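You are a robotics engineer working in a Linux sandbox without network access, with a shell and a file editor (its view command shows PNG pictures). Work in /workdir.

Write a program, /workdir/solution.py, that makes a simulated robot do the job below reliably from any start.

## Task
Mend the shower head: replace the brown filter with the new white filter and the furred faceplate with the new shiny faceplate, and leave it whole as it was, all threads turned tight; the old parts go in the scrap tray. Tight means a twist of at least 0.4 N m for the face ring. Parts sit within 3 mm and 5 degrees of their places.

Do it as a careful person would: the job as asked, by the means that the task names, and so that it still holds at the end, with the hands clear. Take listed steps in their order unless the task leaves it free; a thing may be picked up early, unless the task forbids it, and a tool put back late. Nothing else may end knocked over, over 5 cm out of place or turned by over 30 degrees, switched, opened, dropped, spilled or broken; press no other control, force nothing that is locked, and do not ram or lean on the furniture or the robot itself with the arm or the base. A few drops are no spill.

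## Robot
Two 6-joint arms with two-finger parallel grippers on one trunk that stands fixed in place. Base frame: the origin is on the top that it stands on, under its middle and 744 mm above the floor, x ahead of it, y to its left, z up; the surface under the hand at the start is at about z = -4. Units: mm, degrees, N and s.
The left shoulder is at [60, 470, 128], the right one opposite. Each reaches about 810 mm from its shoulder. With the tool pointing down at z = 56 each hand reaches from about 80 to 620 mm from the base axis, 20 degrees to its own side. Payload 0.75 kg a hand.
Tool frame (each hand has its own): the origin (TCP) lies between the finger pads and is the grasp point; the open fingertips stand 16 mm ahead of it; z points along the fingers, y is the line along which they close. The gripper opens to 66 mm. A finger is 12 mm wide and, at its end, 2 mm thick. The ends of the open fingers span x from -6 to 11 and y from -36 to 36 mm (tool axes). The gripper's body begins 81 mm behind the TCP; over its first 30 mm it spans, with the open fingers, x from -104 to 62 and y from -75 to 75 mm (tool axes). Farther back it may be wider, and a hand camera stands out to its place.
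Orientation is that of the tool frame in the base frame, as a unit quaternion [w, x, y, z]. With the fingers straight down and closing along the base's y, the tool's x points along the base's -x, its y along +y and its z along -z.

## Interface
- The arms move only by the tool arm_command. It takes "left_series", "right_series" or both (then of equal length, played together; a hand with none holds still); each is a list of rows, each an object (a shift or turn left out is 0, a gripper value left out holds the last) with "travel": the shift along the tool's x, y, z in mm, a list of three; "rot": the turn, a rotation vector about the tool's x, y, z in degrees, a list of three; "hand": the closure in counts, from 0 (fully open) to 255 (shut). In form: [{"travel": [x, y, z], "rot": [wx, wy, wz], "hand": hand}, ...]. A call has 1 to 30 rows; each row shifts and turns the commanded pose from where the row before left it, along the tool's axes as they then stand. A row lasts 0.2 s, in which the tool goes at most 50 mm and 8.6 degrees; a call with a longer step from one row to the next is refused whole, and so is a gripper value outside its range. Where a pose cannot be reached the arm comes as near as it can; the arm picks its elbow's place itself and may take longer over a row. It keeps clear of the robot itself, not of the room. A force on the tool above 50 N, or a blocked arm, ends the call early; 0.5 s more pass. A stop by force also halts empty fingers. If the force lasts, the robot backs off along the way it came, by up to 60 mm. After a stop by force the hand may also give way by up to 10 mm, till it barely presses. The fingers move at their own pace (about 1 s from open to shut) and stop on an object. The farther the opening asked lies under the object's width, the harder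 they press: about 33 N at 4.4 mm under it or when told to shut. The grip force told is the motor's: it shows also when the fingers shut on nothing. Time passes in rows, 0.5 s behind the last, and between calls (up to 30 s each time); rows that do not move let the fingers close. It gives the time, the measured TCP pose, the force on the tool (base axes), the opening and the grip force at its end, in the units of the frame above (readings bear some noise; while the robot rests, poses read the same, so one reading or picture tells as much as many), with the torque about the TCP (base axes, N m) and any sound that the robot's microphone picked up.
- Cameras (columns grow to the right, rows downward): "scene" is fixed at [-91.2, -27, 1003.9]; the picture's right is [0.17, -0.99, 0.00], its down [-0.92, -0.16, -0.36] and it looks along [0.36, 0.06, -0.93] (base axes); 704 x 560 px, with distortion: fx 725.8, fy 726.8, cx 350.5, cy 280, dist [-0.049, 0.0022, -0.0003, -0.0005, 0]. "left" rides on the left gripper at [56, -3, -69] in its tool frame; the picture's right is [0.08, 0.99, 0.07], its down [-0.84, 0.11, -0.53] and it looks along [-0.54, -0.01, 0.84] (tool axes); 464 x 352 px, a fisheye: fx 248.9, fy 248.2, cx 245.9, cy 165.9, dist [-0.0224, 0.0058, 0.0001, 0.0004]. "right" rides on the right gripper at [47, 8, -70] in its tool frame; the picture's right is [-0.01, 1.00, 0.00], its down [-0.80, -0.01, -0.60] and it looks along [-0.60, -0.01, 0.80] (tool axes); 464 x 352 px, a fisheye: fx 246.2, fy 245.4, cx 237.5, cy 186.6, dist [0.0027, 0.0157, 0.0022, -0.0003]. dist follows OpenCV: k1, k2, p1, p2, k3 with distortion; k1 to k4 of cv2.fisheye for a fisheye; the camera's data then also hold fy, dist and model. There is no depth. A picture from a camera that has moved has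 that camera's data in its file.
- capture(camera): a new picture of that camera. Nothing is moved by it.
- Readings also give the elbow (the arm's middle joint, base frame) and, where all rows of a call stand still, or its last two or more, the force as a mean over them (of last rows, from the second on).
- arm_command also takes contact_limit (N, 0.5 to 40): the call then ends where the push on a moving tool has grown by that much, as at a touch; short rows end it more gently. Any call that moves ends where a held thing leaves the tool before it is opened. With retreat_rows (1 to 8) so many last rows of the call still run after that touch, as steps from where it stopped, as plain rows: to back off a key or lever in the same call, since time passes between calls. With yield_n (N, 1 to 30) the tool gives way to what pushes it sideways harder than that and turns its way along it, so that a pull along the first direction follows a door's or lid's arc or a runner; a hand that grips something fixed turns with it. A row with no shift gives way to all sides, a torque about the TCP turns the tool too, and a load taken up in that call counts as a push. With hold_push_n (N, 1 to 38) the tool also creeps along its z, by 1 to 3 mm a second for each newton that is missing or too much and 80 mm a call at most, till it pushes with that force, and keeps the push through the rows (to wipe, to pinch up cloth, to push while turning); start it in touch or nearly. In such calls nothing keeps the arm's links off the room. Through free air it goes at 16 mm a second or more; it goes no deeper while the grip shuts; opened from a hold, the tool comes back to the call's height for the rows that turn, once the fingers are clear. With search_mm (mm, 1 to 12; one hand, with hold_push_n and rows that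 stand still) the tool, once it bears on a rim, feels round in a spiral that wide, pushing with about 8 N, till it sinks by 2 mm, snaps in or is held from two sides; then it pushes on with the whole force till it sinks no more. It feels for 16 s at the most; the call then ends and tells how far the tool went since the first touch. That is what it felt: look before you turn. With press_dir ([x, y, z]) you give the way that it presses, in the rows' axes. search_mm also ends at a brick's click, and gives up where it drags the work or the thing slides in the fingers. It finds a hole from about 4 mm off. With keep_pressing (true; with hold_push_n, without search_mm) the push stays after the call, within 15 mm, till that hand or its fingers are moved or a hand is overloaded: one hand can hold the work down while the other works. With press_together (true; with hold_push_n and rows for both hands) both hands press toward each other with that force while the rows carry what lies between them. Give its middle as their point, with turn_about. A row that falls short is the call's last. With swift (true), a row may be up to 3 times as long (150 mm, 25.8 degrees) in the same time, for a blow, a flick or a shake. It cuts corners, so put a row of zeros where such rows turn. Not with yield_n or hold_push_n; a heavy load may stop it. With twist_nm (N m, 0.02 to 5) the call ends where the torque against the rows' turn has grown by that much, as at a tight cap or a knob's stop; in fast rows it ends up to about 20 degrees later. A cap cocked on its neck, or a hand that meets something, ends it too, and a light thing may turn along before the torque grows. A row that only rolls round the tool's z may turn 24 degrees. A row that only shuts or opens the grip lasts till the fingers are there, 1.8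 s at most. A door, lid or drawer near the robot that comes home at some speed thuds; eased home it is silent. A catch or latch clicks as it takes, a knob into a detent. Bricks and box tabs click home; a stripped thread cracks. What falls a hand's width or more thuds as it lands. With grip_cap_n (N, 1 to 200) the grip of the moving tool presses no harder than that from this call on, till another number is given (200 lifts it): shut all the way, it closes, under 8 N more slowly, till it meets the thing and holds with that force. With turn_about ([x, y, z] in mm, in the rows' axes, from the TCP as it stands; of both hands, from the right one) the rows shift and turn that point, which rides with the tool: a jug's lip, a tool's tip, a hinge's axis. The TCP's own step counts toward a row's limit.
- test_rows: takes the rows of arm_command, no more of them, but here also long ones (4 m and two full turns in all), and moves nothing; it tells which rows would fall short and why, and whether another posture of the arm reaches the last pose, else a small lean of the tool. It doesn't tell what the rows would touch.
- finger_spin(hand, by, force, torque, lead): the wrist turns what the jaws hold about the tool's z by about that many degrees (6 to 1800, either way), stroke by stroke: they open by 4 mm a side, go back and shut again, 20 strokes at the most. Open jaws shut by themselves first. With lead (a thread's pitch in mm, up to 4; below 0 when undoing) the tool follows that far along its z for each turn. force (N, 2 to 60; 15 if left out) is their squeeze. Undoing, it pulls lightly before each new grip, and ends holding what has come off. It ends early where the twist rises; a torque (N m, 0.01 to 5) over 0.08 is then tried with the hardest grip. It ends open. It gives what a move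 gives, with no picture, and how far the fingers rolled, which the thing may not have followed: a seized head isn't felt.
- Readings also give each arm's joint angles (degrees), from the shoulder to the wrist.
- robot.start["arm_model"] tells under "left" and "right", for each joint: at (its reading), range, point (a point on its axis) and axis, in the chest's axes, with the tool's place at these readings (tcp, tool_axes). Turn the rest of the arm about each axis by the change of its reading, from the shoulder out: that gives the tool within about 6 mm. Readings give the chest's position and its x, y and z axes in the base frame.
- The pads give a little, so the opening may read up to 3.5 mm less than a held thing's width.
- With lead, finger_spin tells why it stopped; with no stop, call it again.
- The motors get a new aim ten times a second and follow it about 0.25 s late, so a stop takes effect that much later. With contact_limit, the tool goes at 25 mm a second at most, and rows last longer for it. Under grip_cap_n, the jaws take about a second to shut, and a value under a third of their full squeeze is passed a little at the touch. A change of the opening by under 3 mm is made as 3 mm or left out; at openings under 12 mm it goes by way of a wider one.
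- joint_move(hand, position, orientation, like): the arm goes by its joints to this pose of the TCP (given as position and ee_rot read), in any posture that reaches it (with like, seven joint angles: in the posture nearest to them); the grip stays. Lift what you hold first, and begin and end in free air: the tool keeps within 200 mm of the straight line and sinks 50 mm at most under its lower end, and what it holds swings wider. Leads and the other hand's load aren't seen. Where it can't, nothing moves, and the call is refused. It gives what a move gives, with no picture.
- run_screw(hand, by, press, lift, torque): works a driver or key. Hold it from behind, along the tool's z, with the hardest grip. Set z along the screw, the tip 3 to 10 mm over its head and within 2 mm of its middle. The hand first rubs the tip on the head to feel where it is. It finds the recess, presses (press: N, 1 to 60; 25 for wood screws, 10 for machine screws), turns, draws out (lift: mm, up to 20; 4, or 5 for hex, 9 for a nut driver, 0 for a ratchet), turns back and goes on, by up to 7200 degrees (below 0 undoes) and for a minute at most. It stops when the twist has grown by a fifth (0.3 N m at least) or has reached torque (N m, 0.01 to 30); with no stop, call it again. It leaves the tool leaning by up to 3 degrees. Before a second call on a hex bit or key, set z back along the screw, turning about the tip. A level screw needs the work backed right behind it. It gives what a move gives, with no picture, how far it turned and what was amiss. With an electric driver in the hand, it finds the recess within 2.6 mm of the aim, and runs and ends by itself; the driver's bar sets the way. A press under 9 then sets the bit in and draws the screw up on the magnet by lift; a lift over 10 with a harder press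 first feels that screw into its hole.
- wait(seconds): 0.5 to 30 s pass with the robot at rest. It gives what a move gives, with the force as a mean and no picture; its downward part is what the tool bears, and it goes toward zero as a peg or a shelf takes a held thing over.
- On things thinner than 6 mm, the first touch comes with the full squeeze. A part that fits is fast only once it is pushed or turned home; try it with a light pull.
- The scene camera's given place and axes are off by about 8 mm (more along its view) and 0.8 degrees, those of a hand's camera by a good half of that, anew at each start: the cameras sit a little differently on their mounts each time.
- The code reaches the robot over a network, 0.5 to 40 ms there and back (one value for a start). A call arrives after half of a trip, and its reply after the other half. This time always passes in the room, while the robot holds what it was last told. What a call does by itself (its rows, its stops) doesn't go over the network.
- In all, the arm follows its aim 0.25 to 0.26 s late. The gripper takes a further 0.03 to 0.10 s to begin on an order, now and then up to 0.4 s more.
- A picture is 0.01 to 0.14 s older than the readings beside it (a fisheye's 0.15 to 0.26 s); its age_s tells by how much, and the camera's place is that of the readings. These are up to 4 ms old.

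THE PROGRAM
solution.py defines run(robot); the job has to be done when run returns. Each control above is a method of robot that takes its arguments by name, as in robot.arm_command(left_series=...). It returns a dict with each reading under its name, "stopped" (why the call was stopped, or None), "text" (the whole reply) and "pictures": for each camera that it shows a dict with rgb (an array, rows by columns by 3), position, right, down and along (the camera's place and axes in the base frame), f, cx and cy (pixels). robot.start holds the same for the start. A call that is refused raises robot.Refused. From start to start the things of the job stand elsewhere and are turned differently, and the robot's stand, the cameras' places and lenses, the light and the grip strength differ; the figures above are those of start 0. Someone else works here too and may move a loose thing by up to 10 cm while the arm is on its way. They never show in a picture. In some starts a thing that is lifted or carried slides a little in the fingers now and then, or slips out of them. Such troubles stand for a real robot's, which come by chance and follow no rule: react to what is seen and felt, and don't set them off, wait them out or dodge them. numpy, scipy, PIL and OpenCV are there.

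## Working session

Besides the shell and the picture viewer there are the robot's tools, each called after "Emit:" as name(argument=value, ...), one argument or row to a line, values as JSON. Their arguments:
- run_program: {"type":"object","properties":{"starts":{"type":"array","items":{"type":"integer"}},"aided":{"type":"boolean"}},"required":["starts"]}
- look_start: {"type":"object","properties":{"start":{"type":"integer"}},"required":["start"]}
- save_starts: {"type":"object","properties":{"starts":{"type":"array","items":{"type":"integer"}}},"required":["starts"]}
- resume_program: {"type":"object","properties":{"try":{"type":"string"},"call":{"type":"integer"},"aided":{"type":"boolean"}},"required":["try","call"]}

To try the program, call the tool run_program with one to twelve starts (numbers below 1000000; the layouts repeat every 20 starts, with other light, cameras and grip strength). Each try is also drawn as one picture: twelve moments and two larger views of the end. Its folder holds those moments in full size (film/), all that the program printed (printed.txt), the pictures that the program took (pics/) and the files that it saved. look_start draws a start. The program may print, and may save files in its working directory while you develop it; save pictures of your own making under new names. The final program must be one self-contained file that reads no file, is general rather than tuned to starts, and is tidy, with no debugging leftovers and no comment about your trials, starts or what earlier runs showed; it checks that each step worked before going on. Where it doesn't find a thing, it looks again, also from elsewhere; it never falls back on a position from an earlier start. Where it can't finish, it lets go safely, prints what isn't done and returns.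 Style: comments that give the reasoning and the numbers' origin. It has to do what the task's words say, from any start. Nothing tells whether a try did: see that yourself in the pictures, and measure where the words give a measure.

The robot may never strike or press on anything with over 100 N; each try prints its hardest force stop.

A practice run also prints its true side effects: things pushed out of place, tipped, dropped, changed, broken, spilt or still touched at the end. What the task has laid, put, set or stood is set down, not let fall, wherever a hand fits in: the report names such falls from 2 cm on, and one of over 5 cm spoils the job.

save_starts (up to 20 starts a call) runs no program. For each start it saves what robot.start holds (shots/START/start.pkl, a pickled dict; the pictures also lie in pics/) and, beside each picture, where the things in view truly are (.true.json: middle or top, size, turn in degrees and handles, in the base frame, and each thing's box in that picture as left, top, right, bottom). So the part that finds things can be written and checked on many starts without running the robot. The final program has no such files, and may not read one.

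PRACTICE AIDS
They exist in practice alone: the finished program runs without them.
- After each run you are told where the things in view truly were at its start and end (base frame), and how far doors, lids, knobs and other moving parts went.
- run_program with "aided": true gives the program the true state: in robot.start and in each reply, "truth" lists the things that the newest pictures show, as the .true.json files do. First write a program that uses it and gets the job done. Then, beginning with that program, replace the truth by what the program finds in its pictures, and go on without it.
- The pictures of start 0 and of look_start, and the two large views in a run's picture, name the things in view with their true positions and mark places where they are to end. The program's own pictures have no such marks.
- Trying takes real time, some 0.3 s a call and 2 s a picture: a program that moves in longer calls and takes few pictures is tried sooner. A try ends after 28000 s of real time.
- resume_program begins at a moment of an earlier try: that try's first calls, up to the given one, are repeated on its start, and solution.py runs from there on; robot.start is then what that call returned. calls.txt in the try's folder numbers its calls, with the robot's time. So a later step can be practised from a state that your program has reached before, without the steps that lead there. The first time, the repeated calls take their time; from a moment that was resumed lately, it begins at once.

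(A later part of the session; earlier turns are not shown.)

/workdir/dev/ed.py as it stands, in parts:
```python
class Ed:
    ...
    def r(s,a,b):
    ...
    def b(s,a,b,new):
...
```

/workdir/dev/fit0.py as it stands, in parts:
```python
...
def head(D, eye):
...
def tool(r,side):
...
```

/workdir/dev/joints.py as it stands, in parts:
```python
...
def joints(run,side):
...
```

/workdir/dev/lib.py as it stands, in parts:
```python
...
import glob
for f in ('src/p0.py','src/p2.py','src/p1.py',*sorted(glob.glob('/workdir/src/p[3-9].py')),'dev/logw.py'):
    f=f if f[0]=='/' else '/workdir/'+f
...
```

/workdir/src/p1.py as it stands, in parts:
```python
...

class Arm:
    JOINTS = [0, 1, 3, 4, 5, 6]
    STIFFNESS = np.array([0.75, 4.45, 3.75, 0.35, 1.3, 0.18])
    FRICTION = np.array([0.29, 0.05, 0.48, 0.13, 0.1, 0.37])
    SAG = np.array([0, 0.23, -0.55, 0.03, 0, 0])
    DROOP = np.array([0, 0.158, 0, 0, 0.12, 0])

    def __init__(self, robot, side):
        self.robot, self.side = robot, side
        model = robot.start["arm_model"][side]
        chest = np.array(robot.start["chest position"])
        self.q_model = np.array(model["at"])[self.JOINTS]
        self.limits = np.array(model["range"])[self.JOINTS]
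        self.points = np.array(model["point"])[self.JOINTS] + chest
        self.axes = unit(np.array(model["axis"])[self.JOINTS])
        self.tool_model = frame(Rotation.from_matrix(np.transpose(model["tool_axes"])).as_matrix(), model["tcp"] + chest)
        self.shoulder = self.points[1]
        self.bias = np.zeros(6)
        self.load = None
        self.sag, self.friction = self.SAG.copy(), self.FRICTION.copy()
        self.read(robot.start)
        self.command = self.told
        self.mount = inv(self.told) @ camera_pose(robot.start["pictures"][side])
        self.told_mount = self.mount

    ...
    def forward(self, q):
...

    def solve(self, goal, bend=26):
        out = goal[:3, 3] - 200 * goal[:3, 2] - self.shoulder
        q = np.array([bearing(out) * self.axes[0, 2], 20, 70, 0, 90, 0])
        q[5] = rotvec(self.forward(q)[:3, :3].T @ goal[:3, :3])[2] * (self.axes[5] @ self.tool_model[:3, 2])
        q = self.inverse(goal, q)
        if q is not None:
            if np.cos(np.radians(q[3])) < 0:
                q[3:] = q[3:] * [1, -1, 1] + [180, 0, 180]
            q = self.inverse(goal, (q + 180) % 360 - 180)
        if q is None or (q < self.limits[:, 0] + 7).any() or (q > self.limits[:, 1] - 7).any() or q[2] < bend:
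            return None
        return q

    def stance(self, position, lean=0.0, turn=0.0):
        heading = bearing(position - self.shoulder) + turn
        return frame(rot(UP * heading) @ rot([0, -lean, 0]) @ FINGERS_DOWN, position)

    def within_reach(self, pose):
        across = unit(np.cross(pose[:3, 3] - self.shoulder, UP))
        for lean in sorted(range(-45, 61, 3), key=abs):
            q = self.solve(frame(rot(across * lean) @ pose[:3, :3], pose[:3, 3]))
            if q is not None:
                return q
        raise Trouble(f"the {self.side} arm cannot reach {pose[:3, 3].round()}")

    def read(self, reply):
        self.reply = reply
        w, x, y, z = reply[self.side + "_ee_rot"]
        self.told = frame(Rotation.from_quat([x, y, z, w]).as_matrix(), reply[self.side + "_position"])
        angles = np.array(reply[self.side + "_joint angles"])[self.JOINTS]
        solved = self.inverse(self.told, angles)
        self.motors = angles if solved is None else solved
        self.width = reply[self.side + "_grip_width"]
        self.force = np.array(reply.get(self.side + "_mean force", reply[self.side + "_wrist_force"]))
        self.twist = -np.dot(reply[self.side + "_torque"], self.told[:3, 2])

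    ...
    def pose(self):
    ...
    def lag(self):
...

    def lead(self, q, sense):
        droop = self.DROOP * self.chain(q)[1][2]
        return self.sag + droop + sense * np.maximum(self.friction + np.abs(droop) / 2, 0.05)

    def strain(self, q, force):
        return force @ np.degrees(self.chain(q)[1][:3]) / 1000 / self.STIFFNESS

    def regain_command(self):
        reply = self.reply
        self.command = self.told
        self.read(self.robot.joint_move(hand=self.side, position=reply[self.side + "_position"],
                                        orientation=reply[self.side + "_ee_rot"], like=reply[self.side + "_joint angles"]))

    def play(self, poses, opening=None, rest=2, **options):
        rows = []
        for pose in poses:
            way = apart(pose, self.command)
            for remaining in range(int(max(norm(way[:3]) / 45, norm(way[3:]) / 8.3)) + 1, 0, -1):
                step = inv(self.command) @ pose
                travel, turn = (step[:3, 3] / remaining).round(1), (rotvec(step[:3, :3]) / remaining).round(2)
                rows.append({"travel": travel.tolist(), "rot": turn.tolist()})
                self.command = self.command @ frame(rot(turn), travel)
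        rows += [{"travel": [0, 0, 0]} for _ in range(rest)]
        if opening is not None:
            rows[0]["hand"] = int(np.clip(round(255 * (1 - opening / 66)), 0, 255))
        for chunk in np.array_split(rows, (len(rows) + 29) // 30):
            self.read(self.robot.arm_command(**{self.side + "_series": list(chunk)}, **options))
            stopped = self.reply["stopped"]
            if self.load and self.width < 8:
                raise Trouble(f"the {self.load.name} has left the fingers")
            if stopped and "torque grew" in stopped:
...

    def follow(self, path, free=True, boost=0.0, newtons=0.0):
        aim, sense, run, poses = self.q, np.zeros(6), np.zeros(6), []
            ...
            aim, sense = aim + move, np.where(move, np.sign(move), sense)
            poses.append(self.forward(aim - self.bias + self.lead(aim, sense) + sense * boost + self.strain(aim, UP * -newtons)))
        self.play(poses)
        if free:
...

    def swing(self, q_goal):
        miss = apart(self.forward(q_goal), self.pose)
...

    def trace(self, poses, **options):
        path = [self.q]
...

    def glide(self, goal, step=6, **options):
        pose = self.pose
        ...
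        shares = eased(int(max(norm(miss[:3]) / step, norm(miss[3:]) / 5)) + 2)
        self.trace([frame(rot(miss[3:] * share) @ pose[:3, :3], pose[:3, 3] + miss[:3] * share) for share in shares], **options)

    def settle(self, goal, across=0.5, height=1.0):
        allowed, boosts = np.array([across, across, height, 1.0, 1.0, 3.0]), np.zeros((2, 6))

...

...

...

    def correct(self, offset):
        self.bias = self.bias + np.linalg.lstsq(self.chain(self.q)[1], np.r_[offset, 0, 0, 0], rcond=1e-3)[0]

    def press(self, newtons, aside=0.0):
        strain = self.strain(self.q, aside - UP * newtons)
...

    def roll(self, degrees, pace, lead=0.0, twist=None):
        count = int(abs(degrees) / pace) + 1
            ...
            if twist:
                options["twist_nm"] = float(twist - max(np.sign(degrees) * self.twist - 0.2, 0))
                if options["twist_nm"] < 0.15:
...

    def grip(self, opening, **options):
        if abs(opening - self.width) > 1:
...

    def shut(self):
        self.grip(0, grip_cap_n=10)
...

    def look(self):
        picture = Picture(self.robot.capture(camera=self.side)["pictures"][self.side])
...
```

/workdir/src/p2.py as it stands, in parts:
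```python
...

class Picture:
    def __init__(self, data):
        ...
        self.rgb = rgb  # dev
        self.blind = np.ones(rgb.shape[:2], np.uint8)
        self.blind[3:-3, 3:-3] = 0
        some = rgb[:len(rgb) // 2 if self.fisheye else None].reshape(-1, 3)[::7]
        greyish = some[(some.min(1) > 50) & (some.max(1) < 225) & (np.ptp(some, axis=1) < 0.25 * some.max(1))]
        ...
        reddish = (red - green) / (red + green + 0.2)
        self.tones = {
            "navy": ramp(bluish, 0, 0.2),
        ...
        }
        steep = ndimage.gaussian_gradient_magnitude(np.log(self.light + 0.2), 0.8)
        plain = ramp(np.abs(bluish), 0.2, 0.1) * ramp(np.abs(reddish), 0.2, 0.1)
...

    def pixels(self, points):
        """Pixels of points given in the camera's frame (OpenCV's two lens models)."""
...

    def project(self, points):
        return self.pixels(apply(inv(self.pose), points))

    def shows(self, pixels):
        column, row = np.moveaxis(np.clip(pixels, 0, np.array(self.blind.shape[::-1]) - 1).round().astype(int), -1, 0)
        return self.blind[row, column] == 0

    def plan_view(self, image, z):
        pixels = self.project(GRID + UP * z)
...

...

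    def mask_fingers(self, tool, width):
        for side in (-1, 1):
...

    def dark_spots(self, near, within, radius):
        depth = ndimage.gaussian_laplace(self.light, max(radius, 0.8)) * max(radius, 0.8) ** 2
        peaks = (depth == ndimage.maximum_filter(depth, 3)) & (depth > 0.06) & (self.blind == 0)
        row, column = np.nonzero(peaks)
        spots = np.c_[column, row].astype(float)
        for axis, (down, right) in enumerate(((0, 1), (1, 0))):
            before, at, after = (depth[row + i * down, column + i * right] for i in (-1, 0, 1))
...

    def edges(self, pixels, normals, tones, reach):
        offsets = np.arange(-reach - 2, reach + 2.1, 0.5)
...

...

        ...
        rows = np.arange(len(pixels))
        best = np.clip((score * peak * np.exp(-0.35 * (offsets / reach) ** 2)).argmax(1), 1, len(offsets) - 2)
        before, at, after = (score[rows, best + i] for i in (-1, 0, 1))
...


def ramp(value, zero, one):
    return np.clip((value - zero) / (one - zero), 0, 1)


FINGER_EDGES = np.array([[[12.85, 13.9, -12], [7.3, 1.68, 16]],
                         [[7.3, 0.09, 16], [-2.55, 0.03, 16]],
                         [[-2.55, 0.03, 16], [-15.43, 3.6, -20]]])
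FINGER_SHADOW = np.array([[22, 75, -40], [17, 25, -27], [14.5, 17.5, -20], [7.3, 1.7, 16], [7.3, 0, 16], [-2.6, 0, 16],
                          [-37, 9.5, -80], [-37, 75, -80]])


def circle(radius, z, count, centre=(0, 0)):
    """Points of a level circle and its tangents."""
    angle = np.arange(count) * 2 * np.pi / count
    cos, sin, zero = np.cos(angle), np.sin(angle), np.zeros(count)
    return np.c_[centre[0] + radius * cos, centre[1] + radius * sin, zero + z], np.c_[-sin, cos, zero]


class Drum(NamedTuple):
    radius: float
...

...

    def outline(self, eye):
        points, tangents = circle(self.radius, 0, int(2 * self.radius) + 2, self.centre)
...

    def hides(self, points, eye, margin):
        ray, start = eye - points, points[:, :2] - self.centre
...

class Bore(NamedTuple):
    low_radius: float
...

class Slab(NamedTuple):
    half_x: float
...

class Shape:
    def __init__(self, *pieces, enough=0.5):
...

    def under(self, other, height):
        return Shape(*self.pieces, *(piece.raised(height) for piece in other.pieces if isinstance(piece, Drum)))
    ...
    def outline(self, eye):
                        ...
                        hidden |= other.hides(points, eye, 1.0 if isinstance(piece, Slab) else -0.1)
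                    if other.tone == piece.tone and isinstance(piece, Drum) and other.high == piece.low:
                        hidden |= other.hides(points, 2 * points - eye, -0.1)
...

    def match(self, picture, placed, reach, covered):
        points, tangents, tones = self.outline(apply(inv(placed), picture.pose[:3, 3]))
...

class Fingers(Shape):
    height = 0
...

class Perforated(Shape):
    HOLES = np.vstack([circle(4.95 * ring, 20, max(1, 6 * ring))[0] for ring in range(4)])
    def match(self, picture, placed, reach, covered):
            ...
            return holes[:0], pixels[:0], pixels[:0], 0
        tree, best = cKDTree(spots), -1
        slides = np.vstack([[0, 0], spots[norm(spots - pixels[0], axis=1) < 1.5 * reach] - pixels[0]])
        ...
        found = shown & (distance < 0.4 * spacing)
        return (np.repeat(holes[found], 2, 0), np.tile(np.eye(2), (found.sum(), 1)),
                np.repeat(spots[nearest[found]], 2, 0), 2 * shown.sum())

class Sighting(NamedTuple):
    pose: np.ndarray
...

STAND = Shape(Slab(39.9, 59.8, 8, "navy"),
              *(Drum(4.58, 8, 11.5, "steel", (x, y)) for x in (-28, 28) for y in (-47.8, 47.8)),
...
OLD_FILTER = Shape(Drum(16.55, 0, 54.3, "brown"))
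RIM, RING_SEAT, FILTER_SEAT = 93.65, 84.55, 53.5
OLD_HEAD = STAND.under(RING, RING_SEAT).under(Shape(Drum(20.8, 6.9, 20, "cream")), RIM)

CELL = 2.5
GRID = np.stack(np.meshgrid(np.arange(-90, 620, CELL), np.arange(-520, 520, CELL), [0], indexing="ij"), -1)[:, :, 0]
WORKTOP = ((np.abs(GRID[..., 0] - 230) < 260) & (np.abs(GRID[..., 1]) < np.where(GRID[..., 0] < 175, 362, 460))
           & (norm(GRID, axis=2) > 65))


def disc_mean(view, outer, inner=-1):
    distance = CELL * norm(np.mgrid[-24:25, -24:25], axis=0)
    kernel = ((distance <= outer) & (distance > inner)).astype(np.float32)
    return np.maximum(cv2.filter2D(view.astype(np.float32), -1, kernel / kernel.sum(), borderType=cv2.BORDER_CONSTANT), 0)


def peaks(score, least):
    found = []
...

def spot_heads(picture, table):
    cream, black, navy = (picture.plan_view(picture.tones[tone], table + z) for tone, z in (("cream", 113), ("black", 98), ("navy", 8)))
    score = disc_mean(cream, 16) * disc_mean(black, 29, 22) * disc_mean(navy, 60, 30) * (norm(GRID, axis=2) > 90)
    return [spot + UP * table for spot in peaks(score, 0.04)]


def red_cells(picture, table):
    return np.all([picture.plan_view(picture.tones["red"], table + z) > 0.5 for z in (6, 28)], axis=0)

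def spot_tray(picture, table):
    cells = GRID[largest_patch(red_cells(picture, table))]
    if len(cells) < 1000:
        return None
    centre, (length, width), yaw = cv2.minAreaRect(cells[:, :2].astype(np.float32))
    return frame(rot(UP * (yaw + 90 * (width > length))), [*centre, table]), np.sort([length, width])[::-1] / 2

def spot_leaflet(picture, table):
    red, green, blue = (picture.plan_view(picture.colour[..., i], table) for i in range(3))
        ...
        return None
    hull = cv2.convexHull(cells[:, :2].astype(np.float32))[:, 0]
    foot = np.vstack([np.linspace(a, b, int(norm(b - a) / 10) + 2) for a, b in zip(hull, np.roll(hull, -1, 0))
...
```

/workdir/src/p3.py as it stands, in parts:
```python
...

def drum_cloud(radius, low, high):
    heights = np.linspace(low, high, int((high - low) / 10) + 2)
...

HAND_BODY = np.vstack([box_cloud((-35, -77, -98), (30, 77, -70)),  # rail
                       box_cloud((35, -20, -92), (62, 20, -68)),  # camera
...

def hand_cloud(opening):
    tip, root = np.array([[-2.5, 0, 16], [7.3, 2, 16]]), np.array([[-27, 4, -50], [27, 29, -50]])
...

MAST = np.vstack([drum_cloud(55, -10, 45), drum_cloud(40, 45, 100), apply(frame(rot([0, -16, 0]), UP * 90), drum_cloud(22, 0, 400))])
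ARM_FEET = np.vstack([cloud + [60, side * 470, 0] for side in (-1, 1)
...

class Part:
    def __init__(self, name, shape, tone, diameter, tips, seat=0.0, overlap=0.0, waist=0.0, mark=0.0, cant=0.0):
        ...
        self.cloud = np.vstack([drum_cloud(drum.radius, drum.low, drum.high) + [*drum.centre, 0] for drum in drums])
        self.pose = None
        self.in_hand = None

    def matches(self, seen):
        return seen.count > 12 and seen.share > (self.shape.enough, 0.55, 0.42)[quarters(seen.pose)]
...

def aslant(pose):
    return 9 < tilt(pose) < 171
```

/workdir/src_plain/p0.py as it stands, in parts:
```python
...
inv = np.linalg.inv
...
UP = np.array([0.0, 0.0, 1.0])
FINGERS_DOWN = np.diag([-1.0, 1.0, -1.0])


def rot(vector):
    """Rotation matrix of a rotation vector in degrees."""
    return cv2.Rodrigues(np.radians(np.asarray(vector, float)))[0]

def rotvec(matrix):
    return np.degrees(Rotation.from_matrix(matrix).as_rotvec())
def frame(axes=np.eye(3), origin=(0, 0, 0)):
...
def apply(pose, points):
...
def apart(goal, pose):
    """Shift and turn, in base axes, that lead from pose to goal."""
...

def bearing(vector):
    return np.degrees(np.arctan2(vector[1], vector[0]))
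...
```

```bash
cd /workdir && cat > dev/doc.py <<'E'
import re
from ed import Ed
class Doc(Ed):
    def d(s, head, text, after=''):
        """Give the def or class that begins with head a docstring (replacing one that it has)."""
        i=s.s.index(head, s.s.index(after)); k=s.s.rfind('\n',0,i)+1; pad=' '*(len(s.s[k:])-len(s.s[k:].lstrip(' '))+4)
        j=s.s.index(':\n',i)+2; e=j
        if s.s[j:].lstrip().startswith('"""'): e=s.s.index('"""\n',j+len(pad)+3)+4
        L=text.strip('\n').split('\n')
        body=pad+'"""'+L[0]+('"""\n' if len(L)==1 else '\n'+''.join((pad+l if l else '')+'\n' for l in L[1:])+pad+'"""\n')
        s.s=s.s[:j]+body+('\n' if head.startswith('class') else '')+s.s[e:]
    def c(s, line, text, after=''):
        """Put a comment above the line that holds `line`."""
        i=s.s.index(line, s.s.index(after)); k=s.s.rfind('\n',0,i)+1; pad=' '*(len(s.s[k:])-len(s.s[k:].lstrip(' ')))
        s.s=s.s[:k]+''.join(pad+'# '+l+'\n' for l in text.strip('\n').split('\n'))+s.s[k:]
E
python3 - <<'E'
import sys; sys.path.insert(0,'dev')
from doc import Doc
with Doc('src/p0.py') as e:
    e.s='''"""Mend the shower head: new filter, new faceplate, face ring tight, old parts in the scrap tray.

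The head stands face up in the socket of a stand that is screwed to the top. The socket keeps it from turning, but not
from lifting. The filter is a friction fit in the body, the faceplate lies loose over the filter's end, and the face
ring screws down on the faceplate's flange.

The parts fit within about a millimetre, while the arms' readings are off by several. So everything is steered by the
hand cameras: models of the parts are fitted to the edges in their pictures, and the stand serves as the target by
which both arms are calibrated.

Units are mm, degrees, N and N m. A pose is a 4 x 4 matrix, in the base frame unless its name says otherwise.
"""
'''+e.s
    e.r('FINGERS_DOWN = np.diag([-1.0, 1.0, -1.0])\n','FINGERS_DOWN = np.diag([-1.0, 1.0, -1.0])\n\n\n# ======== Geometry\n')
    e.d('def rotvec','Rotation vector, in degrees, of a rotation matrix.')
    e.d('def bearing','Direction of a vector as seen from above.')
with Doc('src/p2.py') as e:
    e.s='\n\n# ======== Pictures\n'+e.s
    e.r('''def ramp(value, zero, one):
    return np.clip((value - zero) / (one - zero), 0, 1)


''','')
    i=e.s.index('FINGER_EDGES = '); j=e.s.index('def circle'); e.s=e.s[:i]+'# ======== Models of the things, and how they are fitted to a picture\n\n\n'+e.s[j:]
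    e.r('class Picture:','''def ramp(value, zero, one):
    """A soft threshold that is 0 at zero and 1 at one."""
    return np.clip((value - zero) / (one - zero), 0, 1)


# One finger in the tool's frame, with y counted from its pad, as measured in the hand cameras' pictures: the three
# sharp edges round its tip, and a polygon that covers all that the camera sees of it.
FINGER_EDGES = np.array([[[12.85, 13.9, -12], [7.3, 1.68, 16]],
                         [[7.3, 0.09, 16], [-2.55, 0.03, 16]],
                         [[-2.55, 0.03, 16], [-15.43, 3.6, -20]]])
FINGER_SHADOW = np.array([[22, 75, -40], [17, 25, -27], [14.5, 17.5, -20], [7.3, 1.7, 16], [7.3, 0, 16], [-2.6, 0, 16],
                          [-37, 9.5, -80], [-37, 75, -80]])


class Picture:''')
    e.d('class Picture',"A picture with its camera's pose and lens, and a map from 0 to 1 for each colour that matters (tones).")
    e.c('self.blind = np.ones','Pixels that tell nothing about the things: the border, and later the fingers.')
    e.c('some = rgb[',"""The top is grey and fills most of the view (of a hand camera, the upper half). Dividing by its colour takes
out brightness and colour cast, so the levels below are relative to the top, which is 1.""")
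    e.c('self.tones = {',"Each ramp runs from the colour of what is around a thing to the thing's own.")
    e.c('steep = ndimage',"Chrome has no colour of its own. It shows as colourless, not dark, and full of sharp changes of light.")
    e.d('def project','Pixels of points given in the base frame.')
    e.r("""        column, row = np.moveaxis(np.clip(pixels, 0, np.array(self.blind.shape[::-1]) - 1).round().astype(int), -1, 0)
""","""        last = np.array(self.blind.shape[::-1]) - 1
        column, row = np.moveaxis(np.clip(pixels, 0, last).round().astype(int), -1, 0)
""")
    e.d('def plan_view','An image of this camera, redrawn on GRID as if all that it shows lay at the height z.')
    e.d('def mask_fingers',"Mark the fingers as blind; tool is the tool's pose in the camera's frame.")
    e.d('def dark_spots','Centres of the dark spots of about this radius that lie within so many pixels of near.')
    e.r("peaks = (depth == ndimage","deepest = (depth == ndimage"); e.r("np.nonzero(peaks)","np.nonzero(deepest)")
    e.c('for axis, (down, right)','A parabola through three neighbours gives the fraction of a pixel.')
    e.d('def edges',"""Look along each outward normal for an edge within reach pixels. Gives the edges and which were found.

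Where the tone is known it has to fall off outward. That tells a thing's own edge from its shadow's.""")
    e.c('best = np.clip((score * peak','Of two edges of like strength, the nearer one wins.')
    e.d('class Drum','An upright cylinder. Without a tone it shows no outline, but still hides what is behind it.')
    e.d('def outline',"Points and tangents of the silhouette, all running the same way round it.",'class Drum')
    e.d('def hides','Which points lie behind the cylinder, with its radius widened by margin.','class Drum')
    e.d('class Bore','A hole along the axis, given by the circles at its two ends.')
    e.d('def outline',"The nearer circle, and what is seen through it of the farther one.",'class Bore')
    e.d('class Slab','A flat box on the top.')
    e.d('class Shape',"A thing made of pieces. It counts as seen where the share `enough` of its outline meets edges.")
    e.d('def under','This shape with another one on it.')
    e.d('def outline',"Points, tangents and tones of what shows of the pieces' outlines.",'class Shape')
    e.c('if other.tone == piece.tone','In front of a piece of the same tone there is no edge to be seen either.')
    e.d('def match',"Pair the outline with edges. Gives model points, normals, edge pixels and how many were looked for.",'class Shape')
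    e.d('class Fingers',"The fingertips, in the tool's frame.")
    e.d('class Perforated',"The shiny faceplate. Its outline mirrors the room, so the holes are used whenever they face up.")
    e.c('HOLES = ','37 holes: one in the middle, and rings of 6, 12 and 18 that lie 4.95 mm apart.')
    e.c('tree, best = cKDTree(spots)','Try each spot as the middle hole, in each turn of the pattern, which repeats after 60 degrees.')
    e.c('return (np.repeat(holes[found]','A hole fixes both column and row, so it counts as two edges.')
    e.d('class Sighting','A fitted pose, with the share and the count of the model\'s points that lie within a pixel of an edge.')
    e.d('def fit',"""Move a shape from guess till its outline lies on the picture's edges.

spread tells how far off the guess may be: three shifts and three turns, along the given axes. It settles what one
picture cannot tell. The search for edges narrows from reach to 2 pixels, and stray edges get little weight.
cover lists shapes, with their poses, that may stand in front.""")
    e.c('STAND = Shape',"""The things at size 1, as measured in the hand cameras' pictures; z runs up from each one's underside. They all share
one scale, which is found in the calibration. The stand has a plate, four screws, a socket and the head's body in it.""")
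    e.r("""RIM, RING_SEAT, FILTER_SEAT = 93.65""","""# Heights over the top: the body's rim, on which the faceplate lies, and the undersides of the seated ring and filter.
RIM, RING_SEAT, FILTER_SEAT = 93.65""")
    e.r("""

CELL = 2.5
""","""

# ======== Rough search in plan views of the top

CELL = 2.5
""")
    e.c('WORKTOP = ',"Where a loose part is looked for: the top within the arms' reach, without their feet and the camera mast's.")
    e.d('def disc_mean','Mean of a plan view over a disc or a ring about each cell.')
    e.r("""    return np.maximum(cv2.filter2D(view.astype(np.float32), -1, kernel / kernel.sum(), borderType=cv2.BORDER_CONSTANT), 0)
""","""    mean = cv2.filter2D(view.astype(np.float32), -1, kernel / kernel.sum(), borderType=cv2.BORDER_CONSTANT)
    return np.maximum(mean, 0)
""")
    e.d('def peaks',"Up to four places with the best scores, a part's width apart.")
    e.d('def spot_heads','Places with a cream face in a black ring over a navy plate, each at its own height.')
    e.r("""    cream, black, navy = (picture.plan_view(picture.tones[tone], table + z) for tone, z in (("cream", 113), ("black", 98), ("navy", 8)))
""","""    cream, black, navy = (picture.plan_view(picture.tones[tone], table + z)
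                          for tone, z in (("cream", 113), ("black", 98), ("navy", 8)))
""")
    e.d('def red_cells',"The tray's footprint: red at the heights of both its floor and its rim, whatever the slant of the view.")
    e.d('def spot_tray',"The tray's pose (x along its length) and its half length and width, or None.")
    e.r("""    if len(cells) < 1000:
        return None
    centre""","""    if len(cells) < 1000:  # a third of the tray
        return None
    centre""")
    e.d('def spot_leaflet',"A cloud of points on the leaflet that stands behind the work, or None. It is known as printed white paper.")
    e.c('hull = cv2.convexHull',"""Only its near edge truly lies on the top. From there it leans back by 0.72 mm for each mm of height.""")
with Doc('src/p1.py') as e:
    e.s='\n\n# ======== The arms\n'+e.s
    e.d('class Arm',"""One arm, with a model of how its soft joints lag behind their command.

There are three poses of the tool: `command` is what the robot was last told, `told` is what it reads, and `pose` is
where the tool is taken to be, which is the reading with the joints' calibrated offsets (bias).""")
    e.b("    JOINTS = ","    def __init__",'''    JOINTS = [0, 1, 3, 4, 5, 6]  # the third of the seven readings is no joint
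    # For each joint, from the difference between commanded and read angles:
    STIFFNESS = np.array([0.75, 4.45, 3.75, 0.35, 1.3, 0.18])  # N m for a degree of lag
    FRICTION = np.array([0.29, 0.05, 0.48, 0.13, 0.1, 0.37])  # degrees of lag against the way it last moved
    SAG = np.array([0, 0.23, -0.55, 0.03, 0, 0])  # degrees of steady lag
    DROOP = np.array([0, 0.158, 0, 0, 0.12, 0])  # lag under the arm's weight, for each mm that a degree lifts the tool

''')
    e.c('self.mount = inv(self.told)',"The camera's pose in the tool's frame: as calibrated, and as the robot tells it.")
    e.d('def solve',"""Joint angles for goal with the elbow up and the wrist not flipped, or None.

They stay 7 degrees off their limits, and the elbow stays bent: a stretched arm cannot make small corrections.""")
    e.d('def stance','Tool pose with the fingers down, leaning by lean along a heading that is turn off the arm\'s own.')
    e.d('def within_reach',"Joint angles for a pose in free air, with the least lean that brings it within reach.")
    e.c('angles = np.array(reply',"The angles are rounded to 0.1 degrees, which is a millimetre at the tool. The pose gives them more finely.")
    e.d('def lag','How far each joint is behind its command.')
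    e.d('def lead','How far to command each joint beyond q so that it stops at q; sense is the way it moves.')
    e.d('def strain','The lag of the joints with which the tool exerts this force.')
    e.d('def regain_command',"Rows count from the commanded pose, which cannot be read. A move to where the tool is makes it known.")
    e.r("""        self.read(self.robot.joint_move(hand=self.side, position=reply[self.side + "_position"],
                                        orientation=reply[self.side + "_ee_rot"], like=reply[self.side + "_joint angles"]))
""","""        self.read(self.robot.joint_move(hand=self.side, position=reply[self.side + "_position"],
                                        orientation=reply[self.side + "_ee_rot"],
                                        like=reply[self.side + "_joint angles"]))
""")
    e.d('def play','Command these poses, then rest for some rows. Gives False if a torque stop ended the move.')
    e.c('for remaining in range(int(max',"A row may be 50 mm and 8.6 degrees long.")
    e.d('def follow',"""Move through a path of joint angles, leading each joint by its lag, and press down with newtons.

In free air, what the move falls short by improves the model of the lag.""")
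    e.r("""            poses.append(self.forward(aim - self.bias + self.lead(aim, sense) + sense * boost + self.strain(aim, UP * -newtons)))
""","""            ahead = self.lead(aim, sense) + sense * boost + self.strain(aim, UP * -newtons)
            poses.append(self.forward(aim - self.bias + ahead))
""")
    e.d('def swing','A long move by the joints. The shoulder lifts where the tool would dip on the way.')
    e.d('def trace','Move the tool through these poses.')
    e.d('def glide','Move the tool along a straight line, by step mm a row on average.')
    e.r("""        self.trace([frame(rot(miss[3:] * share) @ pose[:3, :3], pose[:3, 3] + miss[:3] * share) for share in shares], **options)
""","""        self.trace([frame(rot(miss[3:] * share) @ pose[:3, :3], pose[:3, 3] + miss[:3] * share) for share in shares],
                   **options)
""")
    e.d('def settle',"""Bring the tool within these distances of goal, or after many corrections within a few times as much.

Each joint that moves sticks again a little off its aim, so as few are moved as will do. A joint that falls
short gets more lead (boost) the next time it goes that way.""")
    e.d('def correct',"Change the joints' offsets so that the tool is taken to lie so much farther.")
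    e.d('def press','Press down, and along the vector aside, where the tool is. With 0, the arm is relaxed.')
    e.d('def roll',"""Turn about the tool's z, by pace degrees a row, along a thread of this lead.

Gives False if the torque against the turn grew by twist before the end.""")
    e.c('options["twist_nm"] = float',"""Each call counts the growth anew, so take off what has built up beyond the wrist's own friction,
which is 0.2 N m at most.""")
    e.d('def grip',"Set the opening, and give the fingers their time: they move by about 12 mm a row.")
    e.d('def shut',"Meet the thing gently, so that it can centre itself between the pads, and then squeeze fully.")
    e.d('def look',"A picture from this hand's camera, with the camera's calibrated pose.")
with Doc('src/p3.py') as e:
    e.s='\n\n# ======== The room that things take up, as clouds of points\n'+e.s
    e.d('def drum_cloud','Points on the wall and the top of a cylinder, about 10 mm apart.')
    e.c('HAND_BODY = ',"The gripper's body in the tool's frame: its given extent, divided up as it shows in the pictures.")
    e.d('def hand_cloud','The gripper with its two wedge-shaped fingers.')
    e.r("""MAST = np.vstack([drum_cloud(55, -10, 45), drum_cloud(40, 45, 100), apply(frame""","""# What stands on the top of the robot itself: the camera's mast at the origin, and a foot under each shoulder.
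MAST = np.vstack([drum_cloud(55, -10, 45), drum_cloud(40, 45, 100),
                  apply(frame""")
    e.d('class Part',"""A round part. Heights are counted from its underside, at size 1.

diameter, tips: where the fingers take it when it stands upright, and the height of their ends
seat: height of its underside over the top when it is in its place on the head
overlap: how far it has to rise from there to be free
waist: the height at which it is taken when it lies on its side or upside down
mark: the height at which most of its tone is
cant: slope of its axis when it lies on its side""")
    e.r("        self.pose = None\n        self.in_hand = None\n","        self.pose = None  # None while it is held, or has to be looked for\n        self.in_hand = None  # its pose in the frame of the tool that holds it\n")
    e.d('def matches','Whether a fit is good enough to be this part, for the way in which it lies.')
    e.d('def aslant',"Whether a part's axis is clearly off the vertical.")
E
sed -n '/    def see(self/,/    def spots/p;/    def adjust/,/    def calibrate/p' src/p4.py
```

```text
    def adjust(self):
        def unpack(x):
            mounts = [shift(UP * 16) @ frame(rot([*slant, 0])) @ shift(UP * -16) @ arm.mount for arm, slant in zip(self.arms, x[17:].reshape(2, 2))]
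            return x[:12].reshape(2, 6), mounts, frame(rot(UP * x[15]), x[12:15]), x[16] / 100

        def misses(x):
            biases, mounts, head, size = unpack(x)
            rows = []
            for arm, motors, seen in self.sightings:
                i = self.arms.index(arm)
                tool = arm.forward(motors + biases[i])
                miss = apart(head @ inv(mounts[i] @ frame(seen[:3, :3], seen[:3, 3] * size)), tool) / [0.5, 0.5, 0.5, 0.15, 0.15, 0.2]
                rows += [miss / (1 + miss @ miss / 24) ** 0.25, (tool - arm.forward(motors))[:3, 3] / 20]
            return np.concatenate(rows + [(biases / [2, 1.5, 1.5, 4, 4, 4]).ravel(), [(size - 1) / 0.05], x[17:] / 0.15])

        x = np.r_[self.left.bias, self.right.bias, self.head.pose[:3, 3], bearing(self.head.pose[:3, 0]), 100 * self.size, np.zeros(4)]
        biases, mounts, self.head.pose, self.size = unpack(least_squares(misses, x, max_nfev=6).x)
        for arm, bias, mount in zip(self.arms, biases, mounts):
            arm.bias, arm.mount = bias, mount

    def sight_head(self, arm):
        picture = arm.look()
        guesses = [self.head.pose] + [frame(rot(UP * yaw), spot) for spot in spot_heads(picture, self.table)[:2]
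                                      for yaw in sorted(range(-84, 97, 12), key=abs)]
        best = Sighting(self.head.pose, 0, 0)
        for guess in guesses:
            seen = fit(picture, OLD_HEAD, guess, self.size, [20, 20, 20, 4, 4, 6], reach=30)
            if seen.count > 80 and seen.share > best.share:
                best = seen
                KEEP('head')
            if best.share > 0.85:
                break
        if best.share < 0.7:
            return False
        if not self.sightings:
            self.head.pose = frame(rot(UP * bearing(best.pose[:3, 0])), best.pose[:3, 3])
        relative = inv(picture.pose) @ best.pose
        self.sightings.append((arm, arm.motors, frame(relative[:3, :3], relative[:3, 3] / self.size)))
        self.adjust()
        return True

    def calibrate(self, arm):
    def see(self, picture, part, guesses, spread=(8, 8, 0.7, 0.3, 0.3, 0.1), reach=13, **options):
        best = Sighting(None, 0, 0)
        for guess in guesses:
            seen = self.sight(picture, part, guess, spread, reach, **options)
            if part.matches(seen) and seen.score > 1.15 * best.score:
                best = seen
                LOG('  see', part.name, seen.share, seen.count, apart(seen.pose, guesses[0])); KEEP(part.name)
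                if guess is guesses[0] and seen.share > 0.7:
                    break
        if not best.count: LOG('  unseen', part.name, seen.share); KEEP('no ' + part.name)
        return best.pose

    def best_of(self, picture, part, guesses):
        best = Sighting(None, 0.38, 0)
        shares = []  # dev
        for guess, spread, doubt in guesses:
            if best.share < 0.75:
                seen = self.sight(picture, part, guess, spread, 20 if spread[0] > 5 else 13)
                shares.append((doubt, round(seen.share, 2)))  # dev
                if aslant(guess) and not aslant(seen.pose):
                    continue
                if part.matches(seen) and seen.count > 25 and seen.share - doubt > best.share:
                    best = seen._replace(share=seen.share - doubt)
                    KEEP(part.name)
        LOG('  recognised', part.name, np.array(list(dict(sorted(shares)).values())), best.count, best.count and (self.middle(part, best.pose).round(), round(tilt(best.pose))))
        return best

    def see_on_head(self, picture, part):
        seat, top = self.seat(part), shift(UP * part.overlap * self.size) @ self.seat(part)
        guesses = [(shift(UP * z) @ seat, (3, 3, 4, 2, 2, 0.1), 0) for z in (0, 8, 16, 28, 40)]
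        guesses += [(shift(UP * z) @ top @ frame(rot(axis)), (5, 5, 5, 10, 10, 0.1), 0.1) for axis in circle(20, 0, 6)[0] for z in (-5, -15)]
        pose = self.best_of(picture, part, guesses).pose
        if pose is None or isinstance(part.shape, Perforated):
            return pose
        face = picture.project(apply(pose, circle(part.diameter / 2 - 4, part.shape.height, 24)[0] * self.size))
        tint = np.median(sample(picture.tones[part.tone], face[None]))
        LOG('  tint', part.name, float(tint))
        return pose if tint > 0.3 else None

    def spots(self, picture, part):
```

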